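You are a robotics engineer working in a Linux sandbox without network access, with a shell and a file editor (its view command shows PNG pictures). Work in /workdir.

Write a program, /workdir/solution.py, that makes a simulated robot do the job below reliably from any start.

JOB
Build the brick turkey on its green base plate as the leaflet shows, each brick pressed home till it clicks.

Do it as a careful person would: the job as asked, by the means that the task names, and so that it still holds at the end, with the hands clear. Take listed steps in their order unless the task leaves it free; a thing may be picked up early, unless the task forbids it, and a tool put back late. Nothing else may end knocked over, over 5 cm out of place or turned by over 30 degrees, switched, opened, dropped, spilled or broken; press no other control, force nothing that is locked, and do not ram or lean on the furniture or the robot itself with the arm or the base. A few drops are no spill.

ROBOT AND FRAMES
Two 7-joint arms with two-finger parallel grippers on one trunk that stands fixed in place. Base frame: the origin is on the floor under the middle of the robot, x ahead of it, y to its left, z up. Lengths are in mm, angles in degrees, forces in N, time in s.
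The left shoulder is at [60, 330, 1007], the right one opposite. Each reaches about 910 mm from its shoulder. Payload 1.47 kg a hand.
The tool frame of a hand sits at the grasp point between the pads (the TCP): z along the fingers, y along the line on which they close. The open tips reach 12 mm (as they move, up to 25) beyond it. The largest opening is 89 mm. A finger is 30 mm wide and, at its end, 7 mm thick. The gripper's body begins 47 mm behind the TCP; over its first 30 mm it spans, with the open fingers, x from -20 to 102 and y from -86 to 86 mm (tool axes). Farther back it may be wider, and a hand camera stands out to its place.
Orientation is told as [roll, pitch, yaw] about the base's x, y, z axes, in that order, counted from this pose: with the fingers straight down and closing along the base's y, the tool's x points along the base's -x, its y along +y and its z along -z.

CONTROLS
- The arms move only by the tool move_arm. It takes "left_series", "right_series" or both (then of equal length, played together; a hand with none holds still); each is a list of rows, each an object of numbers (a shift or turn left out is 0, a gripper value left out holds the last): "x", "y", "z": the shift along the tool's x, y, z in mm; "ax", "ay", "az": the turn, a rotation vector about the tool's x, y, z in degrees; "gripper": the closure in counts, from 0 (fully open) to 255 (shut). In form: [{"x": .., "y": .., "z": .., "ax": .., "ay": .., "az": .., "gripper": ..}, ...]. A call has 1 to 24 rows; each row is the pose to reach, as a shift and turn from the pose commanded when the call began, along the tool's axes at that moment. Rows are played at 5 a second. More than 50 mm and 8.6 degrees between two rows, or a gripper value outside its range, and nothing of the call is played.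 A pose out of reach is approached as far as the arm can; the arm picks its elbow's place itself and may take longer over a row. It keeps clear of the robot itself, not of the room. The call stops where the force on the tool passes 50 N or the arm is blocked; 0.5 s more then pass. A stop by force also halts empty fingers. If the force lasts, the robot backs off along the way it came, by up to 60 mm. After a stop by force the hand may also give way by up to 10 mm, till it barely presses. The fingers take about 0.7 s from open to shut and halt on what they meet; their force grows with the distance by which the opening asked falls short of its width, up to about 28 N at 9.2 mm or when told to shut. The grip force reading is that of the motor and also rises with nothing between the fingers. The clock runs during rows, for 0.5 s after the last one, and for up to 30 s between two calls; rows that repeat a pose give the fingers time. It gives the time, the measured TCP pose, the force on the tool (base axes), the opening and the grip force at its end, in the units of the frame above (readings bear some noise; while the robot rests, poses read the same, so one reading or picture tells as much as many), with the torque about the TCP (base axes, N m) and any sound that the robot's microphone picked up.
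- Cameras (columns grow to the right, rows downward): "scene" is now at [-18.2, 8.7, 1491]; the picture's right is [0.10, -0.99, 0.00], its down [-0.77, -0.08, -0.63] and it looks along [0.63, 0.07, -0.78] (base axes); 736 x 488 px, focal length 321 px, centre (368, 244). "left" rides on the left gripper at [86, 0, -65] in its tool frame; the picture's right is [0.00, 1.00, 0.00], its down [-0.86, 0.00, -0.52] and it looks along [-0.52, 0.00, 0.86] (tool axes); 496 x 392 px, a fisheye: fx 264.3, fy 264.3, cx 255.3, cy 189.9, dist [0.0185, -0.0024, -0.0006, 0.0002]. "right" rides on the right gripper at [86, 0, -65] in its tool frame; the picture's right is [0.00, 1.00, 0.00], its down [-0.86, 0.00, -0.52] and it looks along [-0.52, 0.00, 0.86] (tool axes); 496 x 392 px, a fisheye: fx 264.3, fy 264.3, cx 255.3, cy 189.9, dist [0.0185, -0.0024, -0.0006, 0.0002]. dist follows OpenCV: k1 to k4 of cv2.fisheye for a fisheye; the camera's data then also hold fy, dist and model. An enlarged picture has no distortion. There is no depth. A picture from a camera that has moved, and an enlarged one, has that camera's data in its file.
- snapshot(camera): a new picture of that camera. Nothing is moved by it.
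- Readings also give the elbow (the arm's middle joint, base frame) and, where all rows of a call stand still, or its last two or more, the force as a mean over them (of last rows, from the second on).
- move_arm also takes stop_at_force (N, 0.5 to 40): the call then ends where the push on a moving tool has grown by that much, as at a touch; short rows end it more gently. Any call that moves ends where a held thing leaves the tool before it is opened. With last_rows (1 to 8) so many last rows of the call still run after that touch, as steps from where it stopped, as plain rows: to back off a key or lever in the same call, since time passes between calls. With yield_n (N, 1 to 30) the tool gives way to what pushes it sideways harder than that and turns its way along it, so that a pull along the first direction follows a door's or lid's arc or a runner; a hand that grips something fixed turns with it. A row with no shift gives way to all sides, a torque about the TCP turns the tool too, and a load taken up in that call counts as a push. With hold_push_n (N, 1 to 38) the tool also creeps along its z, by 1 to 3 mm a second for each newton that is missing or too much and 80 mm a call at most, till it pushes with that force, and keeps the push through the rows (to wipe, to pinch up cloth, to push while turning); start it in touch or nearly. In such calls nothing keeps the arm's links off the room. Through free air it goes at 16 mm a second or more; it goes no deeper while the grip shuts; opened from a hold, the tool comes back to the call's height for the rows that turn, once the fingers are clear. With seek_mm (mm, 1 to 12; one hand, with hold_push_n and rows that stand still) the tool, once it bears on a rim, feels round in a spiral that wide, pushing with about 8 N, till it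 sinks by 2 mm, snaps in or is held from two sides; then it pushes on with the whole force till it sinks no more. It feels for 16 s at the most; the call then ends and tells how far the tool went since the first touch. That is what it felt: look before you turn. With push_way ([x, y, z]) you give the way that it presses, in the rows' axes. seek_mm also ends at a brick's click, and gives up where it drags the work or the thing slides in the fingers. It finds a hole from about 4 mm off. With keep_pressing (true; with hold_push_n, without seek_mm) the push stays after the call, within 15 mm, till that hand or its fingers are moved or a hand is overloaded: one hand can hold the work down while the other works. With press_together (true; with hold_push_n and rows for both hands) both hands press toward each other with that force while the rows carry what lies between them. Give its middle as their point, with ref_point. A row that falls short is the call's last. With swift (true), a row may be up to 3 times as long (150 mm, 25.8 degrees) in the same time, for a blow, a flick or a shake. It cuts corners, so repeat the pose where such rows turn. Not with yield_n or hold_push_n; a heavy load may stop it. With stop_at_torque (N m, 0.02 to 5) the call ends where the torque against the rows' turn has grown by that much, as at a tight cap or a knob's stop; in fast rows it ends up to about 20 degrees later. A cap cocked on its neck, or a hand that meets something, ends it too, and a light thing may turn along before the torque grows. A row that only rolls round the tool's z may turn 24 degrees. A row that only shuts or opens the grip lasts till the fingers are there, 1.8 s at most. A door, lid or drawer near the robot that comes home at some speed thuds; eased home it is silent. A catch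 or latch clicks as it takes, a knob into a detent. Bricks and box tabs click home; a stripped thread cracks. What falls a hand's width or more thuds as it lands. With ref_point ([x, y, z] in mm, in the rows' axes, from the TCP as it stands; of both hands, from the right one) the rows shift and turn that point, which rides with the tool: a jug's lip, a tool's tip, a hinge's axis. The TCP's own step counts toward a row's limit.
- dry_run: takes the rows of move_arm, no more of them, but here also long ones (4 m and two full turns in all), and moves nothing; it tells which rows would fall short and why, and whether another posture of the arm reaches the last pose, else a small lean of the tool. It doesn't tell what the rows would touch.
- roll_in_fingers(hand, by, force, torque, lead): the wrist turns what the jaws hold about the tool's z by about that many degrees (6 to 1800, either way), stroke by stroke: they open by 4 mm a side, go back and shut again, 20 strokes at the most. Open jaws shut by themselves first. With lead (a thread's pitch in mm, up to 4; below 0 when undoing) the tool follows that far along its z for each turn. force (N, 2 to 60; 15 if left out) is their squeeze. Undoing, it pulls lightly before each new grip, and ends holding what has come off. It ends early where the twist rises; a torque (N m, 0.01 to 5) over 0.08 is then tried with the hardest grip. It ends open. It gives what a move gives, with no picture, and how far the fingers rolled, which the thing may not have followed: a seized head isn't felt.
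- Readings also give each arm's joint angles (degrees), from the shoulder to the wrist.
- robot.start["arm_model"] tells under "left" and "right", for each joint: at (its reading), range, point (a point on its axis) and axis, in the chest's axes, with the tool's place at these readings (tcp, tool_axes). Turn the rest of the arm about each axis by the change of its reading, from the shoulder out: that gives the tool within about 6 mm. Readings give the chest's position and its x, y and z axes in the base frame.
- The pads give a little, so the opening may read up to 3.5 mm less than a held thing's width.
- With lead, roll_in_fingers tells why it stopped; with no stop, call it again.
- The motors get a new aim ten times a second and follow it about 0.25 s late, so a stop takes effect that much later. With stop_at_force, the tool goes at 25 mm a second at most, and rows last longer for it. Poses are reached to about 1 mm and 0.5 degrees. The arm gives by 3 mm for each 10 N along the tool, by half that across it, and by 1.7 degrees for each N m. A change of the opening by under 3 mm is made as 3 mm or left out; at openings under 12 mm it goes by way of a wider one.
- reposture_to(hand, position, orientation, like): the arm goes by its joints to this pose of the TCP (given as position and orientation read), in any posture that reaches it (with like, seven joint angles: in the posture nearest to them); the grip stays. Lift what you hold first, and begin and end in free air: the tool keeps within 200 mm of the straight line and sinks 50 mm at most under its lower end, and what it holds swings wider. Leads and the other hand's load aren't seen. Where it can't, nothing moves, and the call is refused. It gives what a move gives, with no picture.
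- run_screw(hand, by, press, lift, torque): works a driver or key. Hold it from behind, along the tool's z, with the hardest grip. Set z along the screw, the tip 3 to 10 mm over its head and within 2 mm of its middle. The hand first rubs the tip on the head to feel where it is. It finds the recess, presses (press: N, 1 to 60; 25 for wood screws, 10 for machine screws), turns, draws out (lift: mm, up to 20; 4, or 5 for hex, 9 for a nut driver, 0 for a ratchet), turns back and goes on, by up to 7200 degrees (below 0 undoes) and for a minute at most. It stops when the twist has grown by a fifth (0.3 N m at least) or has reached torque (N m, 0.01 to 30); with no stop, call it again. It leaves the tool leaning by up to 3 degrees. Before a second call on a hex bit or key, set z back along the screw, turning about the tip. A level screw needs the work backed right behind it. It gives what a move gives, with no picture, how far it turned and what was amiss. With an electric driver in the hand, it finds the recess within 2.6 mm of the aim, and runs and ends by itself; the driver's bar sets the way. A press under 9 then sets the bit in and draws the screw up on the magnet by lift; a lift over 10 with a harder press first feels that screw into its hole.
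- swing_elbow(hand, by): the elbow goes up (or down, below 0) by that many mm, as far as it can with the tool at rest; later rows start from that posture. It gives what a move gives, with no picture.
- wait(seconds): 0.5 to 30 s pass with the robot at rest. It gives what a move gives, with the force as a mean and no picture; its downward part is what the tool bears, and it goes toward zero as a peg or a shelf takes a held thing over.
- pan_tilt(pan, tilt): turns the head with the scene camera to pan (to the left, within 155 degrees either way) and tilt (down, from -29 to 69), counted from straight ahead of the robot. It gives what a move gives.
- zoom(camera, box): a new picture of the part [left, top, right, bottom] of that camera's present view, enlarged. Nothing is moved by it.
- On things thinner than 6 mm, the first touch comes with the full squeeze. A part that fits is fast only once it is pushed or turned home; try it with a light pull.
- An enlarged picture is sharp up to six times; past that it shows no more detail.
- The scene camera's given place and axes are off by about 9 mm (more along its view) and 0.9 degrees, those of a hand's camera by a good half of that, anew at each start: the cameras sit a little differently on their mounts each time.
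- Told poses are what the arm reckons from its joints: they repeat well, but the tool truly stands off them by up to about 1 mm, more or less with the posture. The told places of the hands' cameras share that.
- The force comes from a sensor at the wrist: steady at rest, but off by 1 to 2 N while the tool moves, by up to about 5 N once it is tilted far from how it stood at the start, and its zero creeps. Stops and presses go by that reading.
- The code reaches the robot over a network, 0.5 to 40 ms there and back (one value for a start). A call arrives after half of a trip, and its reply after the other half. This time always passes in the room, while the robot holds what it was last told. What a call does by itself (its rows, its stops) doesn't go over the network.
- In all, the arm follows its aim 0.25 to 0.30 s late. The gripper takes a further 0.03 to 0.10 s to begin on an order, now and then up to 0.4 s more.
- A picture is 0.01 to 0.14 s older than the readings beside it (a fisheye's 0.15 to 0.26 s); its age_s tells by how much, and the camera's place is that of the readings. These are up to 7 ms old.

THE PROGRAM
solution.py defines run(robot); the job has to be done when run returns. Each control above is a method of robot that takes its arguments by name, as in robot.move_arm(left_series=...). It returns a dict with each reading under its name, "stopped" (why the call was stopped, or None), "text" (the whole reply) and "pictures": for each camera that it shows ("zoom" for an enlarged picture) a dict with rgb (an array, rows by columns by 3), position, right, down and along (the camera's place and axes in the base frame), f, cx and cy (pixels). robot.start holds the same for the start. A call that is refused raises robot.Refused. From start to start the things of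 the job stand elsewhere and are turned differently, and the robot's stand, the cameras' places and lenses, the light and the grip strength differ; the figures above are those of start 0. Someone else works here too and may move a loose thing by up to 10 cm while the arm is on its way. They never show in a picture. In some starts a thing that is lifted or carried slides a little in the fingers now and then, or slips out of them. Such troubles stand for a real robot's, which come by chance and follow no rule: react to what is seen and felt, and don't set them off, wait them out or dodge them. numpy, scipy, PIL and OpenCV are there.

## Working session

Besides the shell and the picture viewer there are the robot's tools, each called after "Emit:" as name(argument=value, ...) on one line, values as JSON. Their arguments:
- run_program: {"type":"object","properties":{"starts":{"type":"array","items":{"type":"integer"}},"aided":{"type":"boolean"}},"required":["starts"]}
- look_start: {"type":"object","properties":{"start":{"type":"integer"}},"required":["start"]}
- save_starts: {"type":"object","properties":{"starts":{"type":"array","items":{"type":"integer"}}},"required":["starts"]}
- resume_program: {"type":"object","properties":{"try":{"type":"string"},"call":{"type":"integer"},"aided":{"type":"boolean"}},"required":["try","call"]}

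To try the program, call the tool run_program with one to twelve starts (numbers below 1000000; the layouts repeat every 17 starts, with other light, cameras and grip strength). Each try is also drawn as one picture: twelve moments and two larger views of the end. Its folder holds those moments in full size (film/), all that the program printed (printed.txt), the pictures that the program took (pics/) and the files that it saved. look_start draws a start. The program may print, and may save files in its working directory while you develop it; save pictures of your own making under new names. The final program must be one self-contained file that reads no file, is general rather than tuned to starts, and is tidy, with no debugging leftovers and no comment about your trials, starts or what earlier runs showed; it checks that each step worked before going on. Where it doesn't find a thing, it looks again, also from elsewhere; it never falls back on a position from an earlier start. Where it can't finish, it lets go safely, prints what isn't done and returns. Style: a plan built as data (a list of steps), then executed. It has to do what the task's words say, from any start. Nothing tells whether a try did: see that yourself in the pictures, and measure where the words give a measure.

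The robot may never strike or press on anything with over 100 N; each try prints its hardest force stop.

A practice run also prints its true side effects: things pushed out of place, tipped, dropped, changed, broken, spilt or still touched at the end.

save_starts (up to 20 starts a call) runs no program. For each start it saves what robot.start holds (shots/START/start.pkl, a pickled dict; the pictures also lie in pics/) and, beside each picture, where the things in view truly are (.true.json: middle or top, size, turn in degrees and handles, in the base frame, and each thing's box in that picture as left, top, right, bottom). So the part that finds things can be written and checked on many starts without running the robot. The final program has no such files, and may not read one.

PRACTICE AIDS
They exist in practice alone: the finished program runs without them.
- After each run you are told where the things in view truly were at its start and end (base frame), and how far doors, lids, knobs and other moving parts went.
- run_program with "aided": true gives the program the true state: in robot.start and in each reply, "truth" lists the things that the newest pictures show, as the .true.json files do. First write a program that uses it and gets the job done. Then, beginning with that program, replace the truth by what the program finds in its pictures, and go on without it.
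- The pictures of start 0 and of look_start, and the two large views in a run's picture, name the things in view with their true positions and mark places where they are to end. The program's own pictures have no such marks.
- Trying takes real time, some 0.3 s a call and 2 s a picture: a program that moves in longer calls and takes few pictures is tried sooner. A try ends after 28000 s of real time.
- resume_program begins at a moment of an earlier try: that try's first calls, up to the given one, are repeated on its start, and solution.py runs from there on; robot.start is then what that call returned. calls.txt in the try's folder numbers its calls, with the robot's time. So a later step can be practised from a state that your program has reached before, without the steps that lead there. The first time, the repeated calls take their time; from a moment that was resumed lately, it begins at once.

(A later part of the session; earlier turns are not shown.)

```bash
cd /workdir; cat dev/x_log.py
```

```text
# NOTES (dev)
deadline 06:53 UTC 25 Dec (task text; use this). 


# ---- dev logging
import pickle, traceback, time
np.set_printoptions(suppress=True, linewidth=200, precision=2)
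LOG=[]; OUT=open('trace.txt','w'); STATE=dict(clock=0,n=0,tag='')
def T(*a): print(f"[{STATE['clock']:.0f} #{STATE['n']}]",*a,file=OUT,flush=True)
class Proxy:
    def __init__(s,r): s._r=r; s.start=r.start; s.Refused=r.Refused
    def __getattr__(s,k):
        f=getattr(s._r,k)
        def g(**kw):
            STATE['n']+=1
            r=f(**kw); STATE['clock']=r.get('clock',STATE['clock'])
            if r.get('truth'): STATE['truth']=r['truth']
            if k!='move_arm' and r.get('heard'): T('   HEARD in',k,r['heard'])
            if k=='move_arm':
                h='left' if 'left_series' in kw else 'right'
                ex={a:b for a,b in r.items() if not a.startswith(('left','right','chest','head','stopped')) and a not in('text','truth','pictures','clock','stops so far')}
                T('   move',h[0],len(kw[h+'_series']),{a:b for a,b in kw.items() if 'series' not in a} or '',r[h+'_position'],r[h+'_orientation'],'F',r[h+'_ft_force'],'w',r[h+'_width'],r[h+'_grasp_force'],(r['stopped'] or '')[:260 if STATE['n']<40 or 'as much as was asked' not in str(r['stopped']) else 18],ex or '')
            return r
        return g
def wrap(cls,name,after=None,before=None):
    f=getattr(cls,name)
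    def g(self,*a,**k):
        if before: before(self,*a,**k)
        try: r=f(self,*a,**k)
        except Setback as e:
            if not hasattr(e,'told'): e.told=1; T('SETBACK in',name,e); print(f"[{STATE['clock']:.0f} #{STATE['n']}]",end=' ')
            raise
        if after: after(self,r,*a,**k)
        return r
    setattr(cls,name,g)
def ps(f): return f"{f[:3,3].round(1)} yaw {yaw_of(f):.1f} tilt {difference(f,pose(yaw=yaw_of(f)))[3:5].round(1)}"
def look_after(arm,view,points):
    b=arm.bench
    LOG.append(dict(n=STATE['n'],side=arm.side,rgb=view.rgb.astype(np.uint8),told=view.told,f=view.focal,c=view.centre,corr=arm.correction,hand=arm.hand,width=arm.read('width'),
        base=b.base.copy(),nbuilt=len(b.built),held=None if arm.held is None else (arm.held.kind.name,arm.held.frame.copy()),tag=STATE['tag'],truth=STATE.get('truth')))
wrap(Arm,'look',look_after)
_spot=spot
def spot(view,parts,guesses,*a,**k):
    s=_spot(view,parts,guesses,*a,**k); guess=guesses[0]
    if s is not None and LOG and LOG[-1]['n']==STATE['n']: LOG[-1].setdefault('spots',[]).append((parts[0][0].name,len(parts),s.frame,s.support,s.body_support))
    T('  spot',parts[0][0].name,len(parts),None if s is None else (f'{s.support:.2f} {s.body_support:.2f}',difference(s.frame,guess).round(1).tolist(),ps(s.frame)))
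    return s
def tag(t):
    def f(self,*a,**k): STATE['tag']=t; T(t,*[x for x in a if isinstance(x,Step)])
    return f
wrap(Builder,'survey',lambda s,r,*a:[T('  base',ps(s.bench.base),'level',s.bench.level,'hints',s.bench.hints,'doubt',[(b.kind.name,ps(b.frame)) for b in s.bench.doubtful])]+[T('  loose',b.kind.name,ps(b.frame)) for b in s.bench.loose],tag('survey'))
wrap(Builder,'calibrate_hand',lambda s,r,arm:T('  calibrated',arm.side,difference(arm.correction,np.eye(4)),ps(s.bench.base)),tag('calib'))
wrap(Builder,'pick',lambda s,r,w:T('  held',ps(w.arm.held.frame),w.arm.read('joint angles')) if r else T('  REPLAN'),lambda s,w:(tag('pick')(s),T('  way',w.arm.side,w.brick.kind.name,ps(w.frame),'cost',round(w.cost),'opening',w.opening)))
wrap(Builder,'attach',lambda s,r,arm,step:T('  home',r,arm.read('joint angles')),tag('attach'))
wrap(Builder,'relocate',None,tag('relocate')); wrap(Builder,'set_down',None,tag('set_down')); wrap(Builder,'touch_model',None,tag('touch')); wrap(Builder,'do',None,tag('do'))
def rel(s,arm,step): return difference(inv(s.bench.base)@arm.hand@arm.held.frame,step.place)
wrap(Builder,'measure',lambda s,r,arm,step,*a:T('  measured',difference(inv(s.bench.base)@r.frame,step.place)) if arm.held is None else None)
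wrap(Builder,'drive_home',None,tag('drive_home')); wrap(Builder,'firm_up',None,lambda s:any('pop' in a.heard for a in s.arms) and tag('FIRM_UP')(s)); wrap(Bench,'find_stray',lambda b,r,v,p,k,*a:T('  STRAY',p,[x.name for x in k],'last',b.loose and (b.loose[-1].kind.name,ps(b.loose[-1].frame)))); wrap(Builder,'empty_hands',None,tag('empty')); wrap(Builder,'find_level',None,tag('level'))
wrap(Builder,'measure_held',lambda s,r,arm,step,*a:(STATE.update(step=step,b=s),T('  in hand',ps(arm.held.frame),'rel',rel(s,arm,step))))
wrap(Arm,'press',lambda arm,r,f:T('  PRESSED',STATE['step'],'grip' if arm.held else 'tips','click','click' in arm.heard,rel(STATE['b'],arm,STATE['step']) if arm.held else ''))
wrap(Arm,'feel',lambda arm,r,*a,**k:T('  TOUCH',rel(STATE['b'],arm,STATE['step'])) if arm.held and k.get('force')==2.5 else None)
wrap(Arm,'settle',lambda arm,r,*a,**k:T('  settled',rel(STATE['b'],arm,STATE['step'])) if arm.held else None)
_run=run
def run(robot):
    try: _run(Proxy(robot))
    except Exception: traceback.print_exc(file=OUT); print(traceback.format_exc()[-150:])
    pickle.dump(LOG,open('log.pkl','wb')); OUT.close()
wrap(Bench,'reconsider',lambda b,r,*a:T('  RECONSIDER',r,r and ps(b.loose[-1].frame)))

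_note=Arm.note
def note(arm,readings,aim):
    _note(arm,readings,aim); d=difference(arm.aim,aim)
    if not readings.get('stopped') and (norm(d[:3])>4 or norm(d[3:])>3): T('  SHORT',d,readings['text'][:300].replace('\n',' '))
Arm.note=note
```

Emit:
run_program(starts=[85,86,87,88,89,90,91,92,93,94,95,96])

```text
start 85: the program ran to its end; ended at 579 s after 376 calls; force stops 0; side effects: none; picture: runs/033_start85/film.png
truly, at the start (base frame, mm): green base plate middle [669.0, 33.0, 753.0], turned -61.0 degrees; orange two-by-four building plate middle [463.0, 248.0, 753.0], turned 171.0 degrees; brown two-by-four brick middle [479.0, 48.0, 760.0], turned -170.0 degrees; brown two-by-four brick middle [654.0, -365.0, 760.0], turned 112.0 degrees; red two-by-three brick middle [670.0, -214.0, 760.0], turned 42.0 degrees; red two-by-three brick middle [702.0, 209.0, 760.0], turned -106.0 degrees; brown two-by-four brick middle [547.0, -69.0, 760.0], turned -49.0 degrees; orange two-by-four brick middle [495.0, -211.0, 760.0], turned -11.0 degrees; orange two-by-four brick middle [583.0, 275.0, 760.0], turned 108.0 degrees; yellow two-by-four brick middle [480.0, 435.0, 758.0], turned -30.0 degrees; yellow two-by-two sloped brick middle [458.0, -26.0, 760.0], turned 26.0 degrees; yellow two-by-two sloped brick middle [743.0, 275.0, 760.0], turned -7.0 degrees; red two-by-two brick middle [589.0, 468.0, 752.0], turned -26.0 degrees; yellow two-by-three building plate middle [720.0, 438.0, 751.0], turned -59.0 degrees; brown two-by-two brick middle [623.0, 172.0, 760.0], turned -18.0 degrees; black round brick middle [573.0, 176.0, 760.0], turned -92.0 degrees
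truly, at the end (base frame, mm): green base plate middle [586.0, 19.0, 753.0], turned -56.0 degrees; orange two-by-four building plate middle [613.0, 37.0, 760.0], turned 124.0 degrees; brown two-by-four brick middle [587.0, 19.0, 785.0], turned -56.0 degrees; brown two-by-four brick middle [560.0, 1.0, 766.0], turned 124.0 degrees; red two-by-three brick middle [574.0, -18.0, 785.0], turned 124.0 degrees; red two-by-three brick middle [547.0, 21.0, 785.0], turned -56.0 degrees; brown two-by-four brick middle [587.0, 19.0, 766.0], turned -56.0 degrees; orange two-by-four brick middle [578.0, -25.0, 805.0], turned -56.0 degrees; orange two-by-four brick middle [542.0, 28.0, 804.0], turned 124.0 degrees; yellow two-by-four brick middle [560.0, 2.0, 824.0], turned -56.0 degrees; yellow two-by-two sloped brick middle [533.0, 41.0, 824.0], turned 124.0 degrees; yellow two-by-two sloped brick middle [587.0, -38.0, 824.0], turned -56.0 degrees; red two-by-two brick middle [587.0, 19.0, 804.0], turned -56.0 degrees; yellow two-by-three building plate middle [593.0, 24.0, 817.0], turned 34.0 degrees; brown two-by-two brick middle [587.0, 19.0, 830.0], turned 34.0 degrees; black round brick middle [587.0, 19.0, 849.0], turned -146.0 degrees
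step 2 (orange 2x4 plate): the base plate was moved
The turkey is built.

start 86: the program ran to its end; ended at 625 s after 386 calls; force stops 0; side effects: none; picture: runs/033_start86/film.png
truly, at the start (base frame, mm): green base plate middle [721.0, 75.0, 753.0], turned 104.0 degrees; orange two-by-four building plate middle [559.0, 377.0, 753.0], turned 89.0 degrees; brown two-by-four brick middle [498.0, 129.0, 759.0], turned 137.0 degrees; brown two-by-four brick middle [615.0, -291.0, 757.0], turned 117.0 degrees; red two-by-three brick middle [577.0, -131.0, 760.0], turned 106.0 degrees; red two-by-three brick middle [710.0, 404.0, 760.0], turned -168.0 degrees; brown two-by-four brick middle [625.0, -25.0, 760.0], turned 93.0 degrees; orange two-by-four brick middle [707.0, -108.0, 760.0], turned 145.0 degrees; orange two-by-four brick middle [624.0, 362.0, 760.0], turned 88.0 degrees; yellow two-by-four brick middle [748.0, 488.0, 760.0], turned -3.0 degrees; yellow two-by-two sloped brick middle [494.0, 245.0, 756.0], turned -1.0 degrees; yellow two-by-two sloped brick middle [783.0, 308.0, 760.0], turned -118.0 degrees; red two-by-two brick middle [692.0, 575.0, 752.0], turned -82.0 degrees; yellow two-by-three building plate middle [539.0, 513.0, 753.0], turned -136.0 degrees; brown two-by-two brick middle [691.0, 256.0, 760.0], turned 90.0 degrees; black round brick middle [641.0, 264.0, 760.0], turned 42.0 degrees
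truly, at the end (base frame, mm): green base plate middle [593.0, 32.0, 753.0], turned 106.0 degrees; orange two-by-four building plate middle [624.0, 41.0, 760.0], turned 106.0 degrees; brown two-by-four brick middle [562.0, 23.0, 766.0], turned 106.0 degrees; brown two-by-four brick middle [593.0, 32.0, 785.0], turned 106.0 degrees; red two-by-three brick middle [569.0, 0.0, 785.0], turned 106.0 degrees; red two-by-three brick middle [556.0, 46.0, 785.0], turned 106.0 degrees; brown two-by-four brick middle [593.0, 32.0, 766.0], turned 106.0 degrees; orange two-by-four brick middle [571.0, -7.0, 805.0], turned 106.0 degrees; orange two-by-four brick middle [553.0, 54.0, 804.0], turned 106.0 degrees; yellow two-by-four brick middle [562.0, 23.0, 824.0], turned -74.0 degrees; yellow two-by-two sloped brick middle [576.0, -23.0, 824.0], turned -74.0 degrees; yellow two-by-two sloped brick middle [549.0, 70.0, 824.0], turned 106.0 degrees; red two-by-two brick middle [593.0, 32.0, 805.0], turned -74.0 degrees; yellow two-by-three building plate middle [601.0, 35.0, 817.0], turned -164.0 degrees; brown two-by-two brick middle [593.0, 32.0, 830.0], turned 16.0 degrees; black round brick middle [594.0, 32.0, 849.0], turned 16.0 degrees
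[100 #56] step 2 (orange 2x4 plate): the fingers didn't meet the model
The turkey is built.

start 87: the program ran to its end; ended at 538 s after 341 calls; force stops 0; side effects: none; picture: runs/033_start87/film.png
truly, at the start (base frame, mm): green base plate middle [634.0, -4.0, 753.0], turned 148.0 degrees; orange two-by-four building plate middle [459.0, 227.0, 753.0], turned 89.0 degrees; brown two-by-four brick middle [413.0, -189.0, 760.0], turned 99.0 degrees; brown two-by-four brick middle [608.0, -395.0, 760.0], turned 94.0 degrees; red two-by-three brick middle [550.0, -253.0, 760.0], turned 80.0 degrees; red two-by-three brick middle [609.0, 263.0, 760.0], turned 94.0 degrees; brown two-by-four brick middle [584.0, -145.0, 760.0], turned 65.0 degrees; orange two-by-four brick middle [623.0, -299.0, 760.0], turned -159.0 degrees; orange two-by-four brick middle [540.0, 199.0, 760.0], turned -81.0 degrees; yellow two-by-four brick middle [444.0, 451.0, 752.0], turned 32.0 degrees; yellow two-by-two sloped brick middle [410.0, 80.0, 760.0], turned 32.0 degrees; yellow two-by-two sloped brick middle [649.0, 195.0, 760.0], turned -134.0 degrees; red two-by-two brick middle [520.0, 312.0, 760.0], turned -158.0 degrees; yellow two-by-three building plate middle [664.0, 338.0, 753.0], turned -30.0 degrees; brown two-by-two brick middle [591.0, 106.0, 760.0], turned 90.0 degrees; black round brick middle [515.0, 95.0, 760.0], turned 148.0 degrees
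truly, at the end (base frame, mm): green base plate middle [591.0, -7.0, 753.0], turned 146.0 degrees; orange two-by-four building plate middle [609.0, 19.0, 760.0], turned 146.0 degrees; brown two-by-four brick middle [573.0, -34.0, 766.0], turned 146.0 degrees; brown two-by-four brick middle [591.0, -7.0, 766.0], turned 146.0 degrees; red two-by-three brick middle [593.0, -47.0, 785.0], turned 146.0 degrees; red two-by-three brick middle [553.0, -20.0, 785.0], turned 146.0 degrees; brown two-by-four brick middle [591.0, -7.0, 785.0], turned 146.0 degrees; orange two-by-four brick middle [546.0, -16.0, 804.0], turned -34.0 degrees; orange two-by-four brick middle [599.0, -52.0, 805.0], turned 146.0 degrees; yellow two-by-four brick middle [573.0, -34.0, 824.0], turned -34.0 degrees; yellow two-by-two sloped brick middle [613.0, -61.0, 824.0], turned -34.0 degrees; yellow two-by-two sloped brick middle [533.0, -7.0, 824.0], turned 146.0 degrees; red two-by-two brick middle [591.0, -7.0, 805.0], turned -124.0 degrees; yellow two-by-three building plate middle [595.0, -1.0, 817.0], turned 56.0 degrees; brown two-by-two brick middle [591.0, -7.0, 830.0], turned 56.0 degrees; black round brick middle [591.0, -8.0, 849.0], turned 146.0 degrees
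The turkey is built.

start 88: the program ran to its end; ended at 670 s after 429 calls; force stops 0; side effects: none; picture: runs/033_start88/film.png
truly, at the start (base frame, mm): green base plate middle [599.0, -30.0, 753.0], turned -133.0 degrees; orange two-by-four building plate middle [439.0, 244.0, 753.0], turned -105.0 degrees; brown two-by-four brick middle [415.0, -65.0, 760.0], turned 108.0 degrees; brown two-by-four brick middle [564.0, -363.0, 760.0], turned 23.0 degrees; red two-by-three brick middle [599.0, -207.0, 760.0], turned 165.0 degrees; red two-by-three brick middle [610.0, 178.0, 760.0], turned -58.0 degrees; brown two-by-four brick middle [560.0, -145.0, 760.0], turned -172.0 degrees; orange two-by-four brick middle [632.0, -287.0, 760.0], turned -166.0 degrees; orange two-by-four brick middle [410.0, 330.0, 760.0], turned -164.0 degrees; yellow two-by-four brick middle [542.0, 329.0, 760.0], turned -58.0 degrees; yellow two-by-two sloped brick middle [414.0, 38.0, 760.0], turned -5.0 degrees; yellow two-by-two sloped brick middle [655.0, 252.0, 760.0], turned 40.0 degrees; red two-by-two brick middle [616.0, 357.0, 760.0], turned -103.0 degrees; yellow two-by-three building plate middle [465.0, 420.0, 745.0], turned 84.0 degrees; brown two-by-two brick middle [614.0, 114.0, 760.0], turned 119.0 degrees; black round brick middle [523.0, 99.0, 760.0], turned 143.0 degrees
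truly, at the end (base frame, mm): green base plate middle [596.0, -33.0, 753.0], turned -134.0 degrees; orange two-by-four building plate middle [619.0, -55.0, 760.0], turned -134.0 degrees; brown two-by-four brick middle [573.0, -10.0, 766.0], turned 46.0 degrees; brown two-by-four brick middle [596.0, -33.0, 785.0], turned 46.0 degrees; red two-by-three brick middle [590.0, 7.0, 785.0], turned -134.0 degrees; red two-by-three brick middle [556.0, -28.0, 785.0], turned -134.0 degrees; brown two-by-four brick middle [596.0, -33.0, 766.0], turned -134.0 degrees; orange two-by-four brick middle [551.0, -33.0, 805.0], turned -134.0 degrees; orange two-by-four brick middle [595.0, 12.0, 805.0], turned -134.0 degrees; yellow two-by-four brick middle [573.0, -11.0, 824.0], turned -134.0 degrees; yellow two-by-two sloped brick middle [539.0, -45.0, 824.0], turned -134.0 degrees; yellow two-by-two sloped brick middle [606.0, 24.0, 824.0], turned 46.0 degrees; red two-by-two brick middle [596.0, -33.0, 805.0], turned -134.0 degrees; yellow two-by-three building plate middle [602.0, -38.0, 817.0], turned -44.0 degrees; brown two-by-two brick middle [596.0, -33.0, 830.0], turned 46.0 degrees; black round brick middle [596.0, -33.0, 849.0], turned -134.0 degrees
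[384 #253] step 7 (yellow sloped brick): stopped in row 14 (left hand): the held thing left the tool; the commanded pose is now the measured one
[579 #377] step 11 (black round brick): the black round brick isn't where it should be
[614 #398] step 11 (black round brick): the black round brick isn't where it should be
The turkey is built.

start 89: the program ran to its end; ended at 607 s after 396 calls; force stops 0; side effects: none; picture: runs/033_start89/film.png
truly, at the start (base frame, mm): green base plate middle [629.0, -100.0, 753.0], turned 149.0 degrees; orange two-by-four building plate middle [759.0, 131.0, 753.0], turned -7.0 degrees; brown two-by-four brick middle [536.0, -239.0, 760.0], turned 23.0 degrees; brown two-by-four brick middle [588.0, -409.0, 760.0], turned -138.0 degrees; red two-by-three brick middle [515.0, -350.0, 760.0], turned 58.0 degrees; red two-by-three brick middle [726.0, 200.0, 760.0], turned 67.0 degrees; brown two-by-four brick middle [699.0, -224.0, 760.0], turned 167.0 degrees; orange two-by-four brick middle [724.0, -317.0, 760.0], turned 143.0 degrees; orange two-by-four brick middle [624.0, 162.0, 760.0], turned 88.0 degrees; yellow two-by-four brick middle [566.0, 380.0, 752.0], turned 175.0 degrees; yellow two-by-two sloped brick middle [535.0, 39.0, 760.0], turned 119.0 degrees; yellow two-by-two sloped brick middle [525.0, 118.0, 760.0], turned -141.0 degrees; red two-by-two brick middle [671.0, 284.0, 760.0], turned 69.0 degrees; yellow two-by-three building plate middle [526.0, 295.0, 753.0], turned 148.0 degrees; brown two-by-two brick middle [691.0, 56.0, 760.0], turned 90.0 degrees; black round brick middle [596.0, 45.0, 760.0], turned 63.0 degrees
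truly, at the end (base frame, mm): green base plate middle [559.0, -39.0, 753.0], turned 154.0 degrees; orange two-by-four building plate middle [574.0, -10.0, 760.0], turned -26.0 degrees; brown two-by-four brick middle [545.0, -68.0, 766.0], turned -26.0 degrees; brown two-by-four brick middle [559.0, -39.0, 785.0], turned -26.0 degrees; red two-by-three brick middle [567.0, -78.0, 785.0], turned 154.0 degrees; red two-by-three brick middle [524.0, -57.0, 785.0], turned 154.0 degrees; brown two-by-four brick middle [559.0, -39.0, 766.0], turned 154.0 degrees; orange two-by-four brick middle [574.0, -82.0, 804.0], turned 154.0 degrees; orange two-by-four brick middle [517.0, -54.0, 805.0], turned 154.0 degrees; yellow two-by-four brick middle [545.0, -68.0, 824.0], turned 154.0 degrees; yellow two-by-two sloped brick middle [502.0, -47.0, 824.0], turned 154.0 degrees; yellow two-by-two sloped brick middle [588.0, -89.0, 824.0], turned -26.0 degrees; red two-by-two brick middle [559.0, -39.0, 805.0], turned 154.0 degrees; yellow two-by-three building plate middle [563.0, -32.0, 817.0], turned -116.0 degrees; brown two-by-two brick middle [560.0, -39.0, 830.0], turned 64.0 degrees; black round brick middle [560.0, -39.0, 849.0], turned 64.0 degrees
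The turkey is built.

start 90: the program ran to its end; ended at 488 s after 319 calls; force stops 0; side effects: none; picture: runs/033_start90/film.png
truly, at the start (base frame, mm): green base plate middle [516.0, -42.0, 753.0], turned -172.0 degrees; orange two-by-four building plate middle [626.0, 266.0, 753.0], turned 42.0 degrees; brown two-by-four brick middle [360.0, -195.0, 760.0], turned 29.0 degrees; brown two-by-four brick middle [417.0, -423.0, 760.0], turned -22.0 degrees; red two-by-three brick middle [499.0, -272.0, 760.0], turned -113.0 degrees; red two-by-three brick middle [362.0, 163.0, 760.0], turned 101.0 degrees; brown two-by-four brick middle [482.0, -150.0, 760.0], turned 110.0 degrees; orange two-by-four brick middle [375.0, -285.0, 760.0], turned -106.0 degrees; orange two-by-four brick middle [457.0, 208.0, 760.0], turned 88.0 degrees; yellow two-by-four brick middle [394.0, 350.0, 760.0], turned 89.0 degrees; yellow two-by-two sloped brick middle [346.0, 14.0, 760.0], turned 124.0 degrees; yellow two-by-two sloped brick middle [626.0, 160.0, 760.0], turned -81.0 degrees; red two-by-two brick middle [532.0, 352.0, 760.0], turned 10.0 degrees; yellow two-by-three building plate middle [522.0, 448.0, 745.0], turned -146.0 degrees; brown two-by-two brick middle [484.0, 98.0, 760.0], turned 90.0 degrees; black round brick middle [433.0, 81.0, 760.0], turned -75.0 degrees
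truly, at the end (base frame, mm): green base plate middle [513.0, -42.0, 753.0], turned -173.0 degrees; orange two-by-four building plate middle [517.0, -74.0, 760.0], turned 7.0 degrees; brown two-by-four brick middle [509.0, -11.0, 766.0], turned 7.0 degrees; brown two-by-four brick middle [513.0, -42.0, 785.0], turned 7.0 degrees; red two-by-three brick middle [533.0, -8.0, 785.0], turned -173.0 degrees; red two-by-three brick middle [486.0, -14.0, 785.0], turned -173.0 degrees; brown two-by-four brick middle [513.0, -42.0, 766.0], turned -173.0 degrees; orange two-by-four brick middle [478.0, -15.0, 805.0], turned 7.0 degrees; orange two-by-four brick middle [541.0, -7.0, 804.0], turned 7.0 degrees; yellow two-by-four brick middle [509.0, -11.0, 824.0], turned 7.0 degrees; yellow two-by-two sloped brick middle [557.0, -5.0, 824.0], turned 7.0 degrees; yellow two-by-two sloped brick middle [462.0, -17.0, 824.0], turned -173.0 degrees; red two-by-two brick middle [514.0, -43.0, 805.0], turned 7.0 degrees; yellow two-by-three building plate middle [515.0, -51.0, 817.0], turned 97.0 degrees; brown two-by-two brick middle [514.0, -43.0, 830.0], turned 7.0 degrees; black round brick middle [514.0, -43.0, 849.0], turned -173.0 degrees
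The turkey is built.

start 91: the program ran to its end; ended at 556 s after 382 calls; force stops 0; side effects: none; picture: runs/033_start91/film.png
truly, at the start (base frame, mm): green base plate middle [457.0, -39.0, 753.0], turned -98.0 degrees; orange two-by-four building plate middle [408.0, 155.0, 753.0], turned -94.0 degrees; brown two-by-four brick middle [386.0, -211.0, 760.0], turned -6.0 degrees; brown two-by-four brick middle [438.0, -427.0, 760.0], turned 10.0 degrees; red two-by-three brick middle [524.0, -317.0, 760.0], turned 28.0 degrees; red two-by-three brick middle [513.0, 151.0, 760.0], turned 41.0 degrees; brown two-by-four brick middle [494.0, -197.0, 760.0], turned 126.0 degrees; orange two-by-four brick middle [379.0, -315.0, 760.0], turned -103.0 degrees; orange two-by-four brick middle [590.0, 113.0, 760.0], turned 148.0 degrees; yellow two-by-four brick middle [566.0, 293.0, 760.0], turned 36.0 degrees; yellow two-by-two sloped brick middle [413.0, 88.0, 760.0], turned 85.0 degrees; yellow two-by-two sloped brick middle [630.0, 195.0, 760.0], turned 32.0 degrees; red two-by-two brick middle [516.0, 367.0, 752.0], turned -96.0 degrees; yellow two-by-three building plate middle [485.0, 282.0, 753.0], turned -41.0 degrees; brown two-by-two brick middle [572.0, 48.0, 760.0], turned 16.0 degrees; black round brick middle [482.0, 66.0, 760.0], turned -94.0 degrees
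truly, at the end (base frame, mm): green base plate middle [456.0, -39.0, 753.0], turned -98.0 degrees; orange two-by-four building plate middle [487.0, -43.0, 760.0], turned -98.0 degrees; brown two-by-four brick middle [456.0, -39.0, 766.0], turned 82.0 degrees; brown two-by-four brick middle [456.0, -39.0, 785.0], turned 82.0 degrees; red two-by-three brick middle [427.0, -11.0, 785.0], turned 82.0 degrees; red two-by-three brick middle [421.0, -58.0, 785.0], turned 82.0 degrees; brown two-by-four brick middle [424.0, -34.0, 766.0], turned 82.0 degrees; orange two-by-four brick middle [420.0, -66.0, 805.0], turned -98.0 degrees; orange two-by-four brick middle [428.0, -3.0, 805.0], turned -98.0 degrees; yellow two-by-four brick middle [424.0, -34.0, 824.0], turned 82.0 degrees; yellow two-by-two sloped brick middle [430.0, 13.0, 824.0], turned 82.0 degrees; yellow two-by-two sloped brick middle [418.0, -82.0, 824.0], turned -98.0 degrees; red two-by-two brick middle [456.0, -39.0, 805.0], turned 172.0 degrees; yellow two-by-three building plate middle [464.0, -40.0, 817.0], turned -8.0 degrees; brown two-by-two brick middle [456.0, -39.0, 830.0], turned 82.0 degrees; black round brick middle [457.0, -39.0, 849.0], turned -98.0 degrees
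[481 #332] step 10 (brown 2x2 brick): the brown 2x2 brick isn't where it was
The turkey is built.

start 92: the program ran to its end; ended at 527 s after 339 calls; force stops 0; side effects: none; picture: runs/033_start92/film.png
truly, at the start (base frame, mm): green base plate middle [564.0, -7.0, 753.0], turned -154.0 degrees; orange two-by-four building plate middle [509.0, 227.0, 753.0], turned 89.0 degrees; brown two-by-four brick middle [464.0, -157.0, 760.0], turned 160.0 degrees; brown two-by-four brick middle [554.0, -401.0, 760.0], turned -87.0 degrees; red two-by-three brick middle [629.0, -231.0, 760.0], turned 66.0 degrees; red two-by-three brick middle [661.0, 207.0, 760.0], turned 94.0 degrees; brown two-by-four brick middle [636.0, -154.0, 760.0], turned 64.0 degrees; orange two-by-four brick middle [483.0, -407.0, 760.0], turned -149.0 degrees; orange two-by-four brick middle [574.0, 212.0, 760.0], turned 88.0 degrees; yellow two-by-four brick middle [698.0, 370.0, 760.0], turned -110.0 degrees; yellow two-by-two sloped brick middle [442.0, 363.0, 756.0], turned 83.0 degrees; yellow two-by-two sloped brick middle [724.0, 175.0, 760.0], turned 160.0 degrees; red two-by-two brick middle [601.0, 420.0, 752.0], turned -6.0 degrees; yellow two-by-three building plate middle [707.0, 276.0, 753.0], turned 117.0 degrees; brown two-by-two brick middle [641.0, 106.0, 760.0], turned 90.0 degrees; black round brick middle [573.0, 126.0, 760.0], turned -92.0 degrees
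truly, at the end (base frame, mm): green base plate middle [558.0, -8.0, 753.0], turned -153.0 degrees; orange two-by-four building plate middle [573.0, -37.0, 760.0], turned 27.0 degrees; brown two-by-four brick middle [558.0, -8.0, 766.0], turned -153.0 degrees; brown two-by-four brick middle [544.0, 21.0, 766.0], turned 27.0 degrees; red two-by-three brick middle [522.0, 10.0, 785.0], turned 27.0 degrees; red two-by-three brick middle [565.0, 31.0, 785.0], turned 27.0 degrees; brown two-by-four brick middle [558.0, -8.0, 785.0], turned 27.0 degrees; orange two-by-four brick middle [515.0, 6.0, 804.0], turned -153.0 degrees; orange two-by-four brick middle [572.0, 35.0, 804.0], turned 27.0 degrees; yellow two-by-four brick middle [544.0, 21.0, 824.0], turned -153.0 degrees; yellow two-by-two sloped brick middle [501.0, -1.0, 824.0], turned -153.0 degrees; yellow two-by-two sloped brick middle [587.0, 42.0, 824.0], turned 27.0 degrees; red two-by-two brick middle [558.0, -8.0, 804.0], turned 27.0 degrees; yellow two-by-three building plate middle [562.0, -15.0, 817.0], turned 117.0 degrees; brown two-by-two brick middle [558.0, -8.0, 830.0], turned 27.0 degrees; black round brick middle [559.0, -8.0, 849.0], turned 117.0 degrees
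The turkey is built.

start 93: the program ran to its end; ended at 526 s after 338 calls; force stops 0; side effects: none; picture: runs/033_start93/film.png
truly, at the start (base frame, mm): green base plate middle [667.0, 95.0, 753.0], turned -95.0 degrees; orange two-by-four building plate middle [469.0, 407.0, 753.0], turned 154.0 degrees; brown two-by-four brick middle [496.0, 133.0, 760.0], turned -71.0 degrees; brown two-by-four brick middle [626.0, -251.0, 760.0], turned 85.0 degrees; red two-by-three brick middle [690.0, -178.0, 760.0], turned -50.0 degrees; red two-by-three brick middle [722.0, 285.0, 760.0], turned 62.0 degrees; brown two-by-four brick middle [611.0, -69.0, 760.0], turned -97.0 degrees; orange two-by-four brick middle [539.0, -139.0, 760.0], turned -64.0 degrees; orange two-by-four brick middle [561.0, 363.0, 760.0], turned 56.0 degrees; yellow two-by-four brick middle [705.0, 421.0, 760.0], turned 172.0 degrees; yellow two-by-two sloped brick middle [441.0, 218.0, 757.0], turned 144.0 degrees; yellow two-by-two sloped brick middle [659.0, 316.0, 760.0], turned -75.0 degrees; red two-by-two brick middle [700.0, 473.0, 760.0], turned -11.0 degrees; yellow two-by-three building plate middle [570.0, 490.0, 750.0], turned 93.0 degrees; brown two-by-two brick middle [641.0, 206.0, 760.0], turned 90.0 degrees; black round brick middle [540.0, -59.0, 760.0], turned -123.0 degrees
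truly, at the end (base frame, mm): green base plate middle [586.0, 42.0, 753.0], turned -93.0 degrees; orange two-by-four building plate middle [618.0, 40.0, 760.0], turned 87.0 degrees; brown two-by-four brick middle [554.0, 43.0, 766.0], turned -93.0 degrees; brown two-by-four brick middle [586.0, 42.0, 785.0], turned 87.0 degrees; red two-by-three brick middle [556.0, 67.0, 785.0], turned -93.0 degrees; red two-by-three brick middle [553.0, 20.0, 785.0], turned 87.0 degrees; brown two-by-four brick middle [586.0, 42.0, 766.0], turned -93.0 degrees; orange two-by-four brick middle [553.0, 11.0, 804.0], turned -93.0 degrees; orange two-by-four brick middle [556.0, 75.0, 805.0], turned 87.0 degrees; yellow two-by-four brick middle [555.0, 43.0, 824.0], turned 86.0 degrees; yellow two-by-two sloped brick middle [557.0, 91.0, 824.0], turned 87.0 degrees; yellow two-by-two sloped brick middle [552.0, -5.0, 824.0], turned -93.0 degrees; red two-by-two brick middle [587.0, 42.0, 804.0], turned -3.0 degrees; yellow two-by-three building plate middle [595.0, 41.0, 817.0], turned -3.0 degrees; brown two-by-two brick middle [587.0, 41.0, 830.0], turned 87.0 degrees; black round brick middle [587.0, 41.0, 849.0], turned -3.0 degrees
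The turkey is built.

start 94: the program ran to its end; ended at 594 s after 375 calls; force stops 0; side effects: none; picture: runs/033_start94/film.png
truly, at the start (base frame, mm): green base plate middle [601.0, 4.0, 753.0], turned -126.0 degrees; orange two-by-four building plate middle [681.0, 279.0, 753.0], turned -156.0 degrees; brown two-by-four brick middle [407.0, -117.0, 760.0], turned 83.0 degrees; brown two-by-four brick middle [543.0, -341.0, 760.0], turned 76.0 degrees; red two-by-three brick middle [657.0, -157.0, 760.0], turned 118.0 degrees; red two-by-three brick middle [457.0, 273.0, 760.0], turned 66.0 degrees; brown two-by-four brick middle [585.0, -124.0, 760.0], turned 168.0 degrees; orange two-by-four brick middle [427.0, -305.0, 760.0], turned -44.0 degrees; orange two-by-four brick middle [588.0, 317.0, 760.0], turned 88.0 degrees; yellow two-by-four brick middle [493.0, 395.0, 760.0], turned -131.0 degrees; yellow two-by-two sloped brick middle [395.0, 403.0, 757.0], turned 7.0 degrees; yellow two-by-two sloped brick middle [609.0, 226.0, 760.0], turned -147.0 degrees; red two-by-two brick middle [625.0, 478.0, 752.0], turned 69.0 degrees; yellow two-by-three building plate middle [458.0, 483.0, 745.0], turned -41.0 degrees; brown two-by-two brick middle [617.0, 169.0, 760.0], turned -104.0 degrees; black round brick middle [560.0, 140.0, 760.0], turned -87.0 degrees
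truly, at the end (base frame, mm): green base plate middle [597.0, 6.0, 753.0], turned -126.0 degrees; orange two-by-four building plate middle [623.0, -13.0, 760.0], turned -126.0 degrees; brown two-by-four brick middle [597.0, 6.0, 766.0], turned 53.0 degrees; brown two-by-four brick middle [597.0, 6.0, 785.0], turned 53.0 degrees; red two-by-three brick middle [585.0, 45.0, 785.0], turned 54.0 degrees; red two-by-three brick middle [557.0, 6.0, 785.0], turned 53.0 degrees; brown two-by-four brick middle [571.0, 25.0, 766.0], turned -126.0 degrees; orange two-by-four brick middle [552.0, 0.0, 805.0], turned 54.0 degrees; orange two-by-four brick middle [590.0, 51.0, 805.0], turned 54.0 degrees; yellow two-by-four brick middle [571.0, 25.0, 824.0], turned -126.0 degrees; yellow two-by-two sloped brick middle [543.0, -13.0, 824.0], turned -126.0 degrees; yellow two-by-two sloped brick middle [600.0, 64.0, 824.0], turned 54.0 degrees; red two-by-two brick middle [597.0, 6.0, 804.0], turned 144.0 degrees; yellow two-by-three building plate middle [604.0, 2.0, 817.0], turned -36.0 degrees; brown two-by-two brick middle [597.0, 6.0, 830.0], turned -126.0 degrees; black round brick middle [597.0, 6.0, 849.0], turned -126.0 degrees
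[332 #213] step 6 (orange 2x4 brick): the orange 2x4 brick isn't where it was
The turkey is built.

start 95: the program ran to its end; ended at 572 s after 374 calls; force stops 0; side effects: none; picture: runs/033_start95/film.png
truly, at the start (base frame, mm): green base plate middle [555.0, -25.0, 753.0], turned 90.0 degrees; orange two-by-four building plate middle [459.0, 227.0, 753.0], turned 89.0 degrees; brown two-by-four brick middle [427.0, -194.0, 760.0], turned 117.0 degrees; brown two-by-four brick middle [503.0, -499.0, 752.0], turned 151.0 degrees; red two-by-three brick middle [481.0, -275.0, 760.0], turned -61.0 degrees; red two-by-three brick middle [620.0, 267.0, 760.0], turned 120.0 degrees; brown two-by-four brick middle [556.0, -137.0, 760.0], turned 121.0 degrees; orange two-by-four brick middle [617.0, -273.0, 760.0], turned 139.0 degrees; orange two-by-four brick middle [550.0, 193.0, 760.0], turned 161.0 degrees; yellow two-by-four brick middle [683.0, 311.0, 760.0], turned -100.0 degrees; yellow two-by-two sloped brick middle [396.0, 203.0, 757.0], turned -111.0 degrees; yellow two-by-two sloped brick middle [625.0, 197.0, 760.0], turned 176.0 degrees; red two-by-two brick middle [622.0, 341.0, 760.0], turned -167.0 degrees; yellow two-by-three building plate middle [643.0, 431.0, 745.0], turned 23.0 degrees; brown two-by-two brick middle [610.0, 93.0, 760.0], turned -88.0 degrees; black round brick middle [499.0, 83.0, 760.0], turned 115.0 degrees
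truly, at the end (base frame, mm): green base plate middle [550.0, -24.0, 753.0], turned 90.0 degrees; orange two-by-four building plate middle [582.0, -24.0, 760.0], turned 90.0 degrees; brown two-by-four brick middle [550.0, -24.0, 766.0], turned -90.0 degrees; brown two-by-four brick middle [550.0, -24.0, 785.0], turned 90.0 degrees; red two-by-three brick middle [518.0, 0.0, 785.0], turned -90.0 degrees; red two-by-three brick middle [518.0, -48.0, 785.0], turned 90.0 degrees; brown two-by-four brick middle [518.0, -24.0, 766.0], turned 90.0 degrees; orange two-by-four brick middle [518.0, -56.0, 805.0], turned 90.0 degrees; orange two-by-four brick middle [518.0, 8.0, 805.0], turned -90.0 degrees; yellow two-by-four brick middle [518.0, -24.0, 824.0], turned -90.0 degrees; yellow two-by-two sloped brick middle [518.0, -72.0, 824.0], turned -90.0 degrees; yellow two-by-two sloped brick middle [518.0, 24.0, 824.0], turned 90.0 degrees; red two-by-two brick middle [550.0, -24.0, 805.0], turned 180.0 degrees; yellow two-by-three building plate middle [558.0, -24.0, 817.0], turned 0.0 degrees; brown two-by-two brick middle [550.0, -24.0, 830.0], turned -90.0 degrees; black round brick middle [551.0, -24.0, 849.0], turned 0.0 degrees
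[327 #216] step 7 (yellow 2x4 brick): the yellow 2x4 brick isn't where it was
The turkey is built.

start 96: the program ran to its end; ended at 575 s after 375 calls; force stops 0; side effects: none; picture: runs/033_start96/film.png
truly, at the start (base frame, mm): green base plate middle [624.0, 136.0, 753.0], turned 133.0 degrees; orange two-by-four building plate middle [696.0, 391.0, 753.0], turned -78.0 degrees; brown two-by-four brick middle [490.0, 219.0, 760.0], turned 72.0 degrees; brown two-by-four brick middle [622.0, -260.0, 760.0], turned 18.0 degrees; red two-by-three brick middle [666.0, -167.0, 760.0], turned 25.0 degrees; red two-by-three brick middle [705.0, 315.0, 760.0], turned -41.0 degrees; brown two-by-four brick middle [580.0, -4.0, 760.0], turned -30.0 degrees; orange two-by-four brick middle [472.0, -160.0, 760.0], turned -75.0 degrees; orange two-by-four brick middle [545.0, 365.0, 760.0], turned 84.0 degrees; yellow two-by-four brick middle [530.0, 539.0, 758.0], turned -111.0 degrees; yellow two-by-two sloped brick middle [447.0, 43.0, 757.0], turned 74.0 degrees; yellow two-by-two sloped brick middle [641.0, 324.0, 760.0], turned 92.0 degrees; red two-by-two brick middle [700.0, 475.0, 760.0], turned 107.0 degrees; yellow two-by-three building plate middle [665.0, 603.0, 745.0], turned -53.0 degrees; brown two-by-two brick middle [641.0, 256.0, 760.0], turned 90.0 degrees; black round brick middle [586.0, 282.0, 760.0], turned -158.0 degrees
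truly, at the end (base frame, mm): green base plate middle [549.0, 77.0, 753.0], turned 135.0 degrees; orange two-by-four building plate middle [572.0, 100.0, 760.0], turned -45.0 degrees; brown two-by-four brick middle [549.0, 77.0, 766.0], turned 135.0 degrees; brown two-by-four brick middle [550.0, 77.0, 785.0], turned -45.0 degrees; red two-by-three brick middle [510.0, 71.0, 785.0], turned 135.0 degrees; red two-by-three brick middle [544.0, 38.0, 785.0], turned -45.0 degrees; brown two-by-four brick middle [527.0, 55.0, 766.0], turned -45.0 degrees; orange two-by-four brick middle [550.0, 32.0, 805.0], turned -45.0 degrees; orange two-by-four brick middle [504.0, 77.0, 804.0], turned 135.0 degrees; yellow two-by-four brick middle [527.0, 55.0, 824.0], turned 135.0 degrees; yellow two-by-two sloped brick middle [493.0, 88.0, 824.0], turned 135.0 degrees; yellow two-by-two sloped brick middle [561.0, 21.0, 824.0], turned -45.0 degrees; red two-by-two brick middle [550.0, 77.0, 804.0], turned 135.0 degrees; yellow two-by-three building plate middle [555.0, 83.0, 817.0], turned -135.0 degrees; brown two-by-two brick middle [550.0, 77.0, 830.0], turned 135.0 degrees; black round brick middle [550.0, 77.0, 849.0], turned -135.0 degrees
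[309 #203] step 6 (orange 2x4 brick): stopped in row 11 (left hand): the held thing left the tool; the commanded pose is now the measured one
[508 #328] step 10 (brown 2x2 brick): stopped in row 7 (left hand): the held thing left the tool; the commanded pose is now the measured one
The turkey is built.
```

```bash
cd /workdir; grep -E "SETBACK|SHORT|FIRM|home False|'pop'|STRAY|REPLAN|RECONSIDER" runs/033*/trace.txt | sed 's/  */ /g' | cut -c1-190 | head -50; echo; for d in runs/033*; do echo "$(basename $d): grip-click $(grep -c 'grip click True' $d/trace.txt) tips-click $(grep -c 'tips click True' $d/trace.txt) touches $(grep -c TOUCH $d/trace.txt) homes $(grep -c 'home True' $d/trace.txt) setdowns $(grep -c set_down $d/trace.txt) clicks $(grep -o "click" $d/calls.txt | wc -l)"; done
```

```text
runs/033_start85/trace.txt:[104 #71] SHORT [-0.3 0.5 -6. -0.05 -0.09 -0.1 ] clock: 104.5 left_position: [604.4, 13.8, 837.0] left_orientation: [-0.6, -0.2, 62.6] left_ft_force: [0.0, 0.2, -0
runs/033_start86/trace.txt:[72 #42] STRAY [484.23 153.74] ['brown 2x4 brick'] last ('brown 2x4 brick', '[500.4 129.5 747.4] yaw 137.7 tilt [ 0.5 -11.8]')
runs/033_start86/trace.txt:[100 #56] SETBACK in do the fingers didn't meet the model
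runs/033_start86/trace.txt:[124 #67] STRAY [523.21 117.72] ['brown 2x4 brick'] last ('brown 2x4 brick', '[500.3 129.5 747. ] yaw 138.0 tilt [ -0.1 -12.2]')
runs/033_start86/trace.txt:[173 #92] SHORT [-0.4 -0.2 -5. -0.32 -0.17 -0. ] clock: 172.8 left_position: [595.1, 31.5, 838.4] left_orientation: [0.0, 0.5, 152.6] left_ft_force: [-0.1, 0.0, 0.
runs/033_start87/trace.txt:[80 #45] SHORT [ 0. -0.1 -6.9 0.17 0.1 -0. ] clock: 80.4 left_position: [260.2, 500.2, 1000.0] left_orientation: [0.1, -0.1, 119.8] left_ft_force: [0.6, 0.2, 0.4] 
runs/033_start88/trace.txt:[384 #253] SETBACK in attach stopped in row 14 (left hand): the held thing left the tool; the commanded pose is now the measured one
runs/033_start88/trace.txt:[579 #377] SETBACK in measure the black round brick isn't where it should be
runs/033_start88/trace.txt:[614 #398] SETBACK in measure the black round brick isn't where it should be
runs/033_start89/trace.txt:[85 #53] SHORT [ 0. 0.1 -6. -0.09 -0.04 0. ] clock: 85.2 left_position: [259.9, 499.9, 1000.2] left_orientation: [-0.1, 0.1, 119.9] left_ft_force: [0.2, 0.1, 0.0] 
runs/033_start91/trace.txt:[120 #82] FIRM_UP
runs/033_start91/trace.txt:[481 #332] RECONSIDER False False
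runs/033_start91/trace.txt:[481 #332] SETBACK in pick the brown 2x2 brick isn't where it was
runs/033_start93/trace.txt:[93 #53] SHORT [-0.5 0. -6.4 -0.18 -0.26 -0.1 ] clock: 92.9 left_position: [591.9, 38.4, 836.1] left_orientation: [-0.6, 0.2, 72.7] left_ft_force: [0.0, 0.1, -0.3]
runs/033_start94/trace.txt:[332 #213] RECONSIDER False False
runs/033_start94/trace.txt:[332 #213] SETBACK in pick the orange 2x4 brick isn't where it was
runs/033_start95/trace.txt:[79 #51] STRAY [388.5 216. ] ['yellow sloped brick'] last ('yellow sloped brick', '[400.2 203.2 747.7] yaw -111.2 tilt [ -0.1 -16.9]')
runs/033_start95/trace.txt:[327 #216] RECONSIDER False False
runs/033_start95/trace.txt:[327 #216] SETBACK in pick the yellow 2x4 brick isn't where it was
runs/033_start95/trace.txt:[344 #226] STRAY [397.5 218. ] ['yellow sloped brick'] last ('yellow sloped brick', '[399.3 203.5 747.2] yaw -111.6 tilt [ 0.9 -13.2]')
runs/033_start96/trace.txt:[92 #54] SHORT [ 0.3 0.4 -4.8 -0.18 0.13 -0.1 ] clock: 91.8 left_position: [558.0, 75.2, 838.0] left_orientation: [-0.6, 0.1, 80.1] left_ft_force: [0.0, -0.1, 0.1]
runs/033_start96/trace.txt:[309 #203] SETBACK in attach stopped in row 11 (left hand): the held thing left the tool; the commanded pose is now the measured one
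runs/033_start96/trace.txt:[330 #214] STRAY [530. 169.5] ['orange 2x4 brick'] last ('orange 2x4 brick', '[520.4 162.1 753.7] yaw 80.2 tilt [-6.8 -8.5]')
runs/033_start96/trace.txt:[508 #328] SETBACK in attach stopped in row 7 (left hand): the held thing left the tool; the commanded pose is now the measured one

033_start85: grip-click 14 tips-click 1 touches 16 homes 15 setdowns 2 clicks 0
033_start86: grip-click 13 tips-click 2 touches 15 homes 15 setdowns 4 clicks 0
033_start87: grip-click 14 tips-click 1 touches 16 homes 15 setdowns 0 clicks 0
033_start88: grip-click 12 tips-click 3 touches 15 homes 15 setdowns 2 clicks 0
033_start89: grip-click 12 tips-click 3 touches 17 homes 15 setdowns 2 clicks 0
033_start90: grip-click 14 tips-click 1 touches 15 homes 15 setdowns 0 clicks 0
033_start91: grip-click 13 tips-click 3 touches 16 homes 15 setdowns 0 clicks 0
033_start92: grip-click 13 tips-click 2 touches 15 homes 15 setdowns 0 clicks 0
033_start93: grip-click 14 tips-click 1 touches 15 homes 15 setdowns 1 clicks 0
033_start94: grip-click 14 tips-click 1 touches 15 homes 15 setdowns 0 clicks 0
033_start95: grip-click 14 tips-click 1 touches 15 homes 15 setdowns 2 clicks 0
033_start96: grip-click 14 tips-click 1 touches 16 homes 15 setdowns 1 clicks 0
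```

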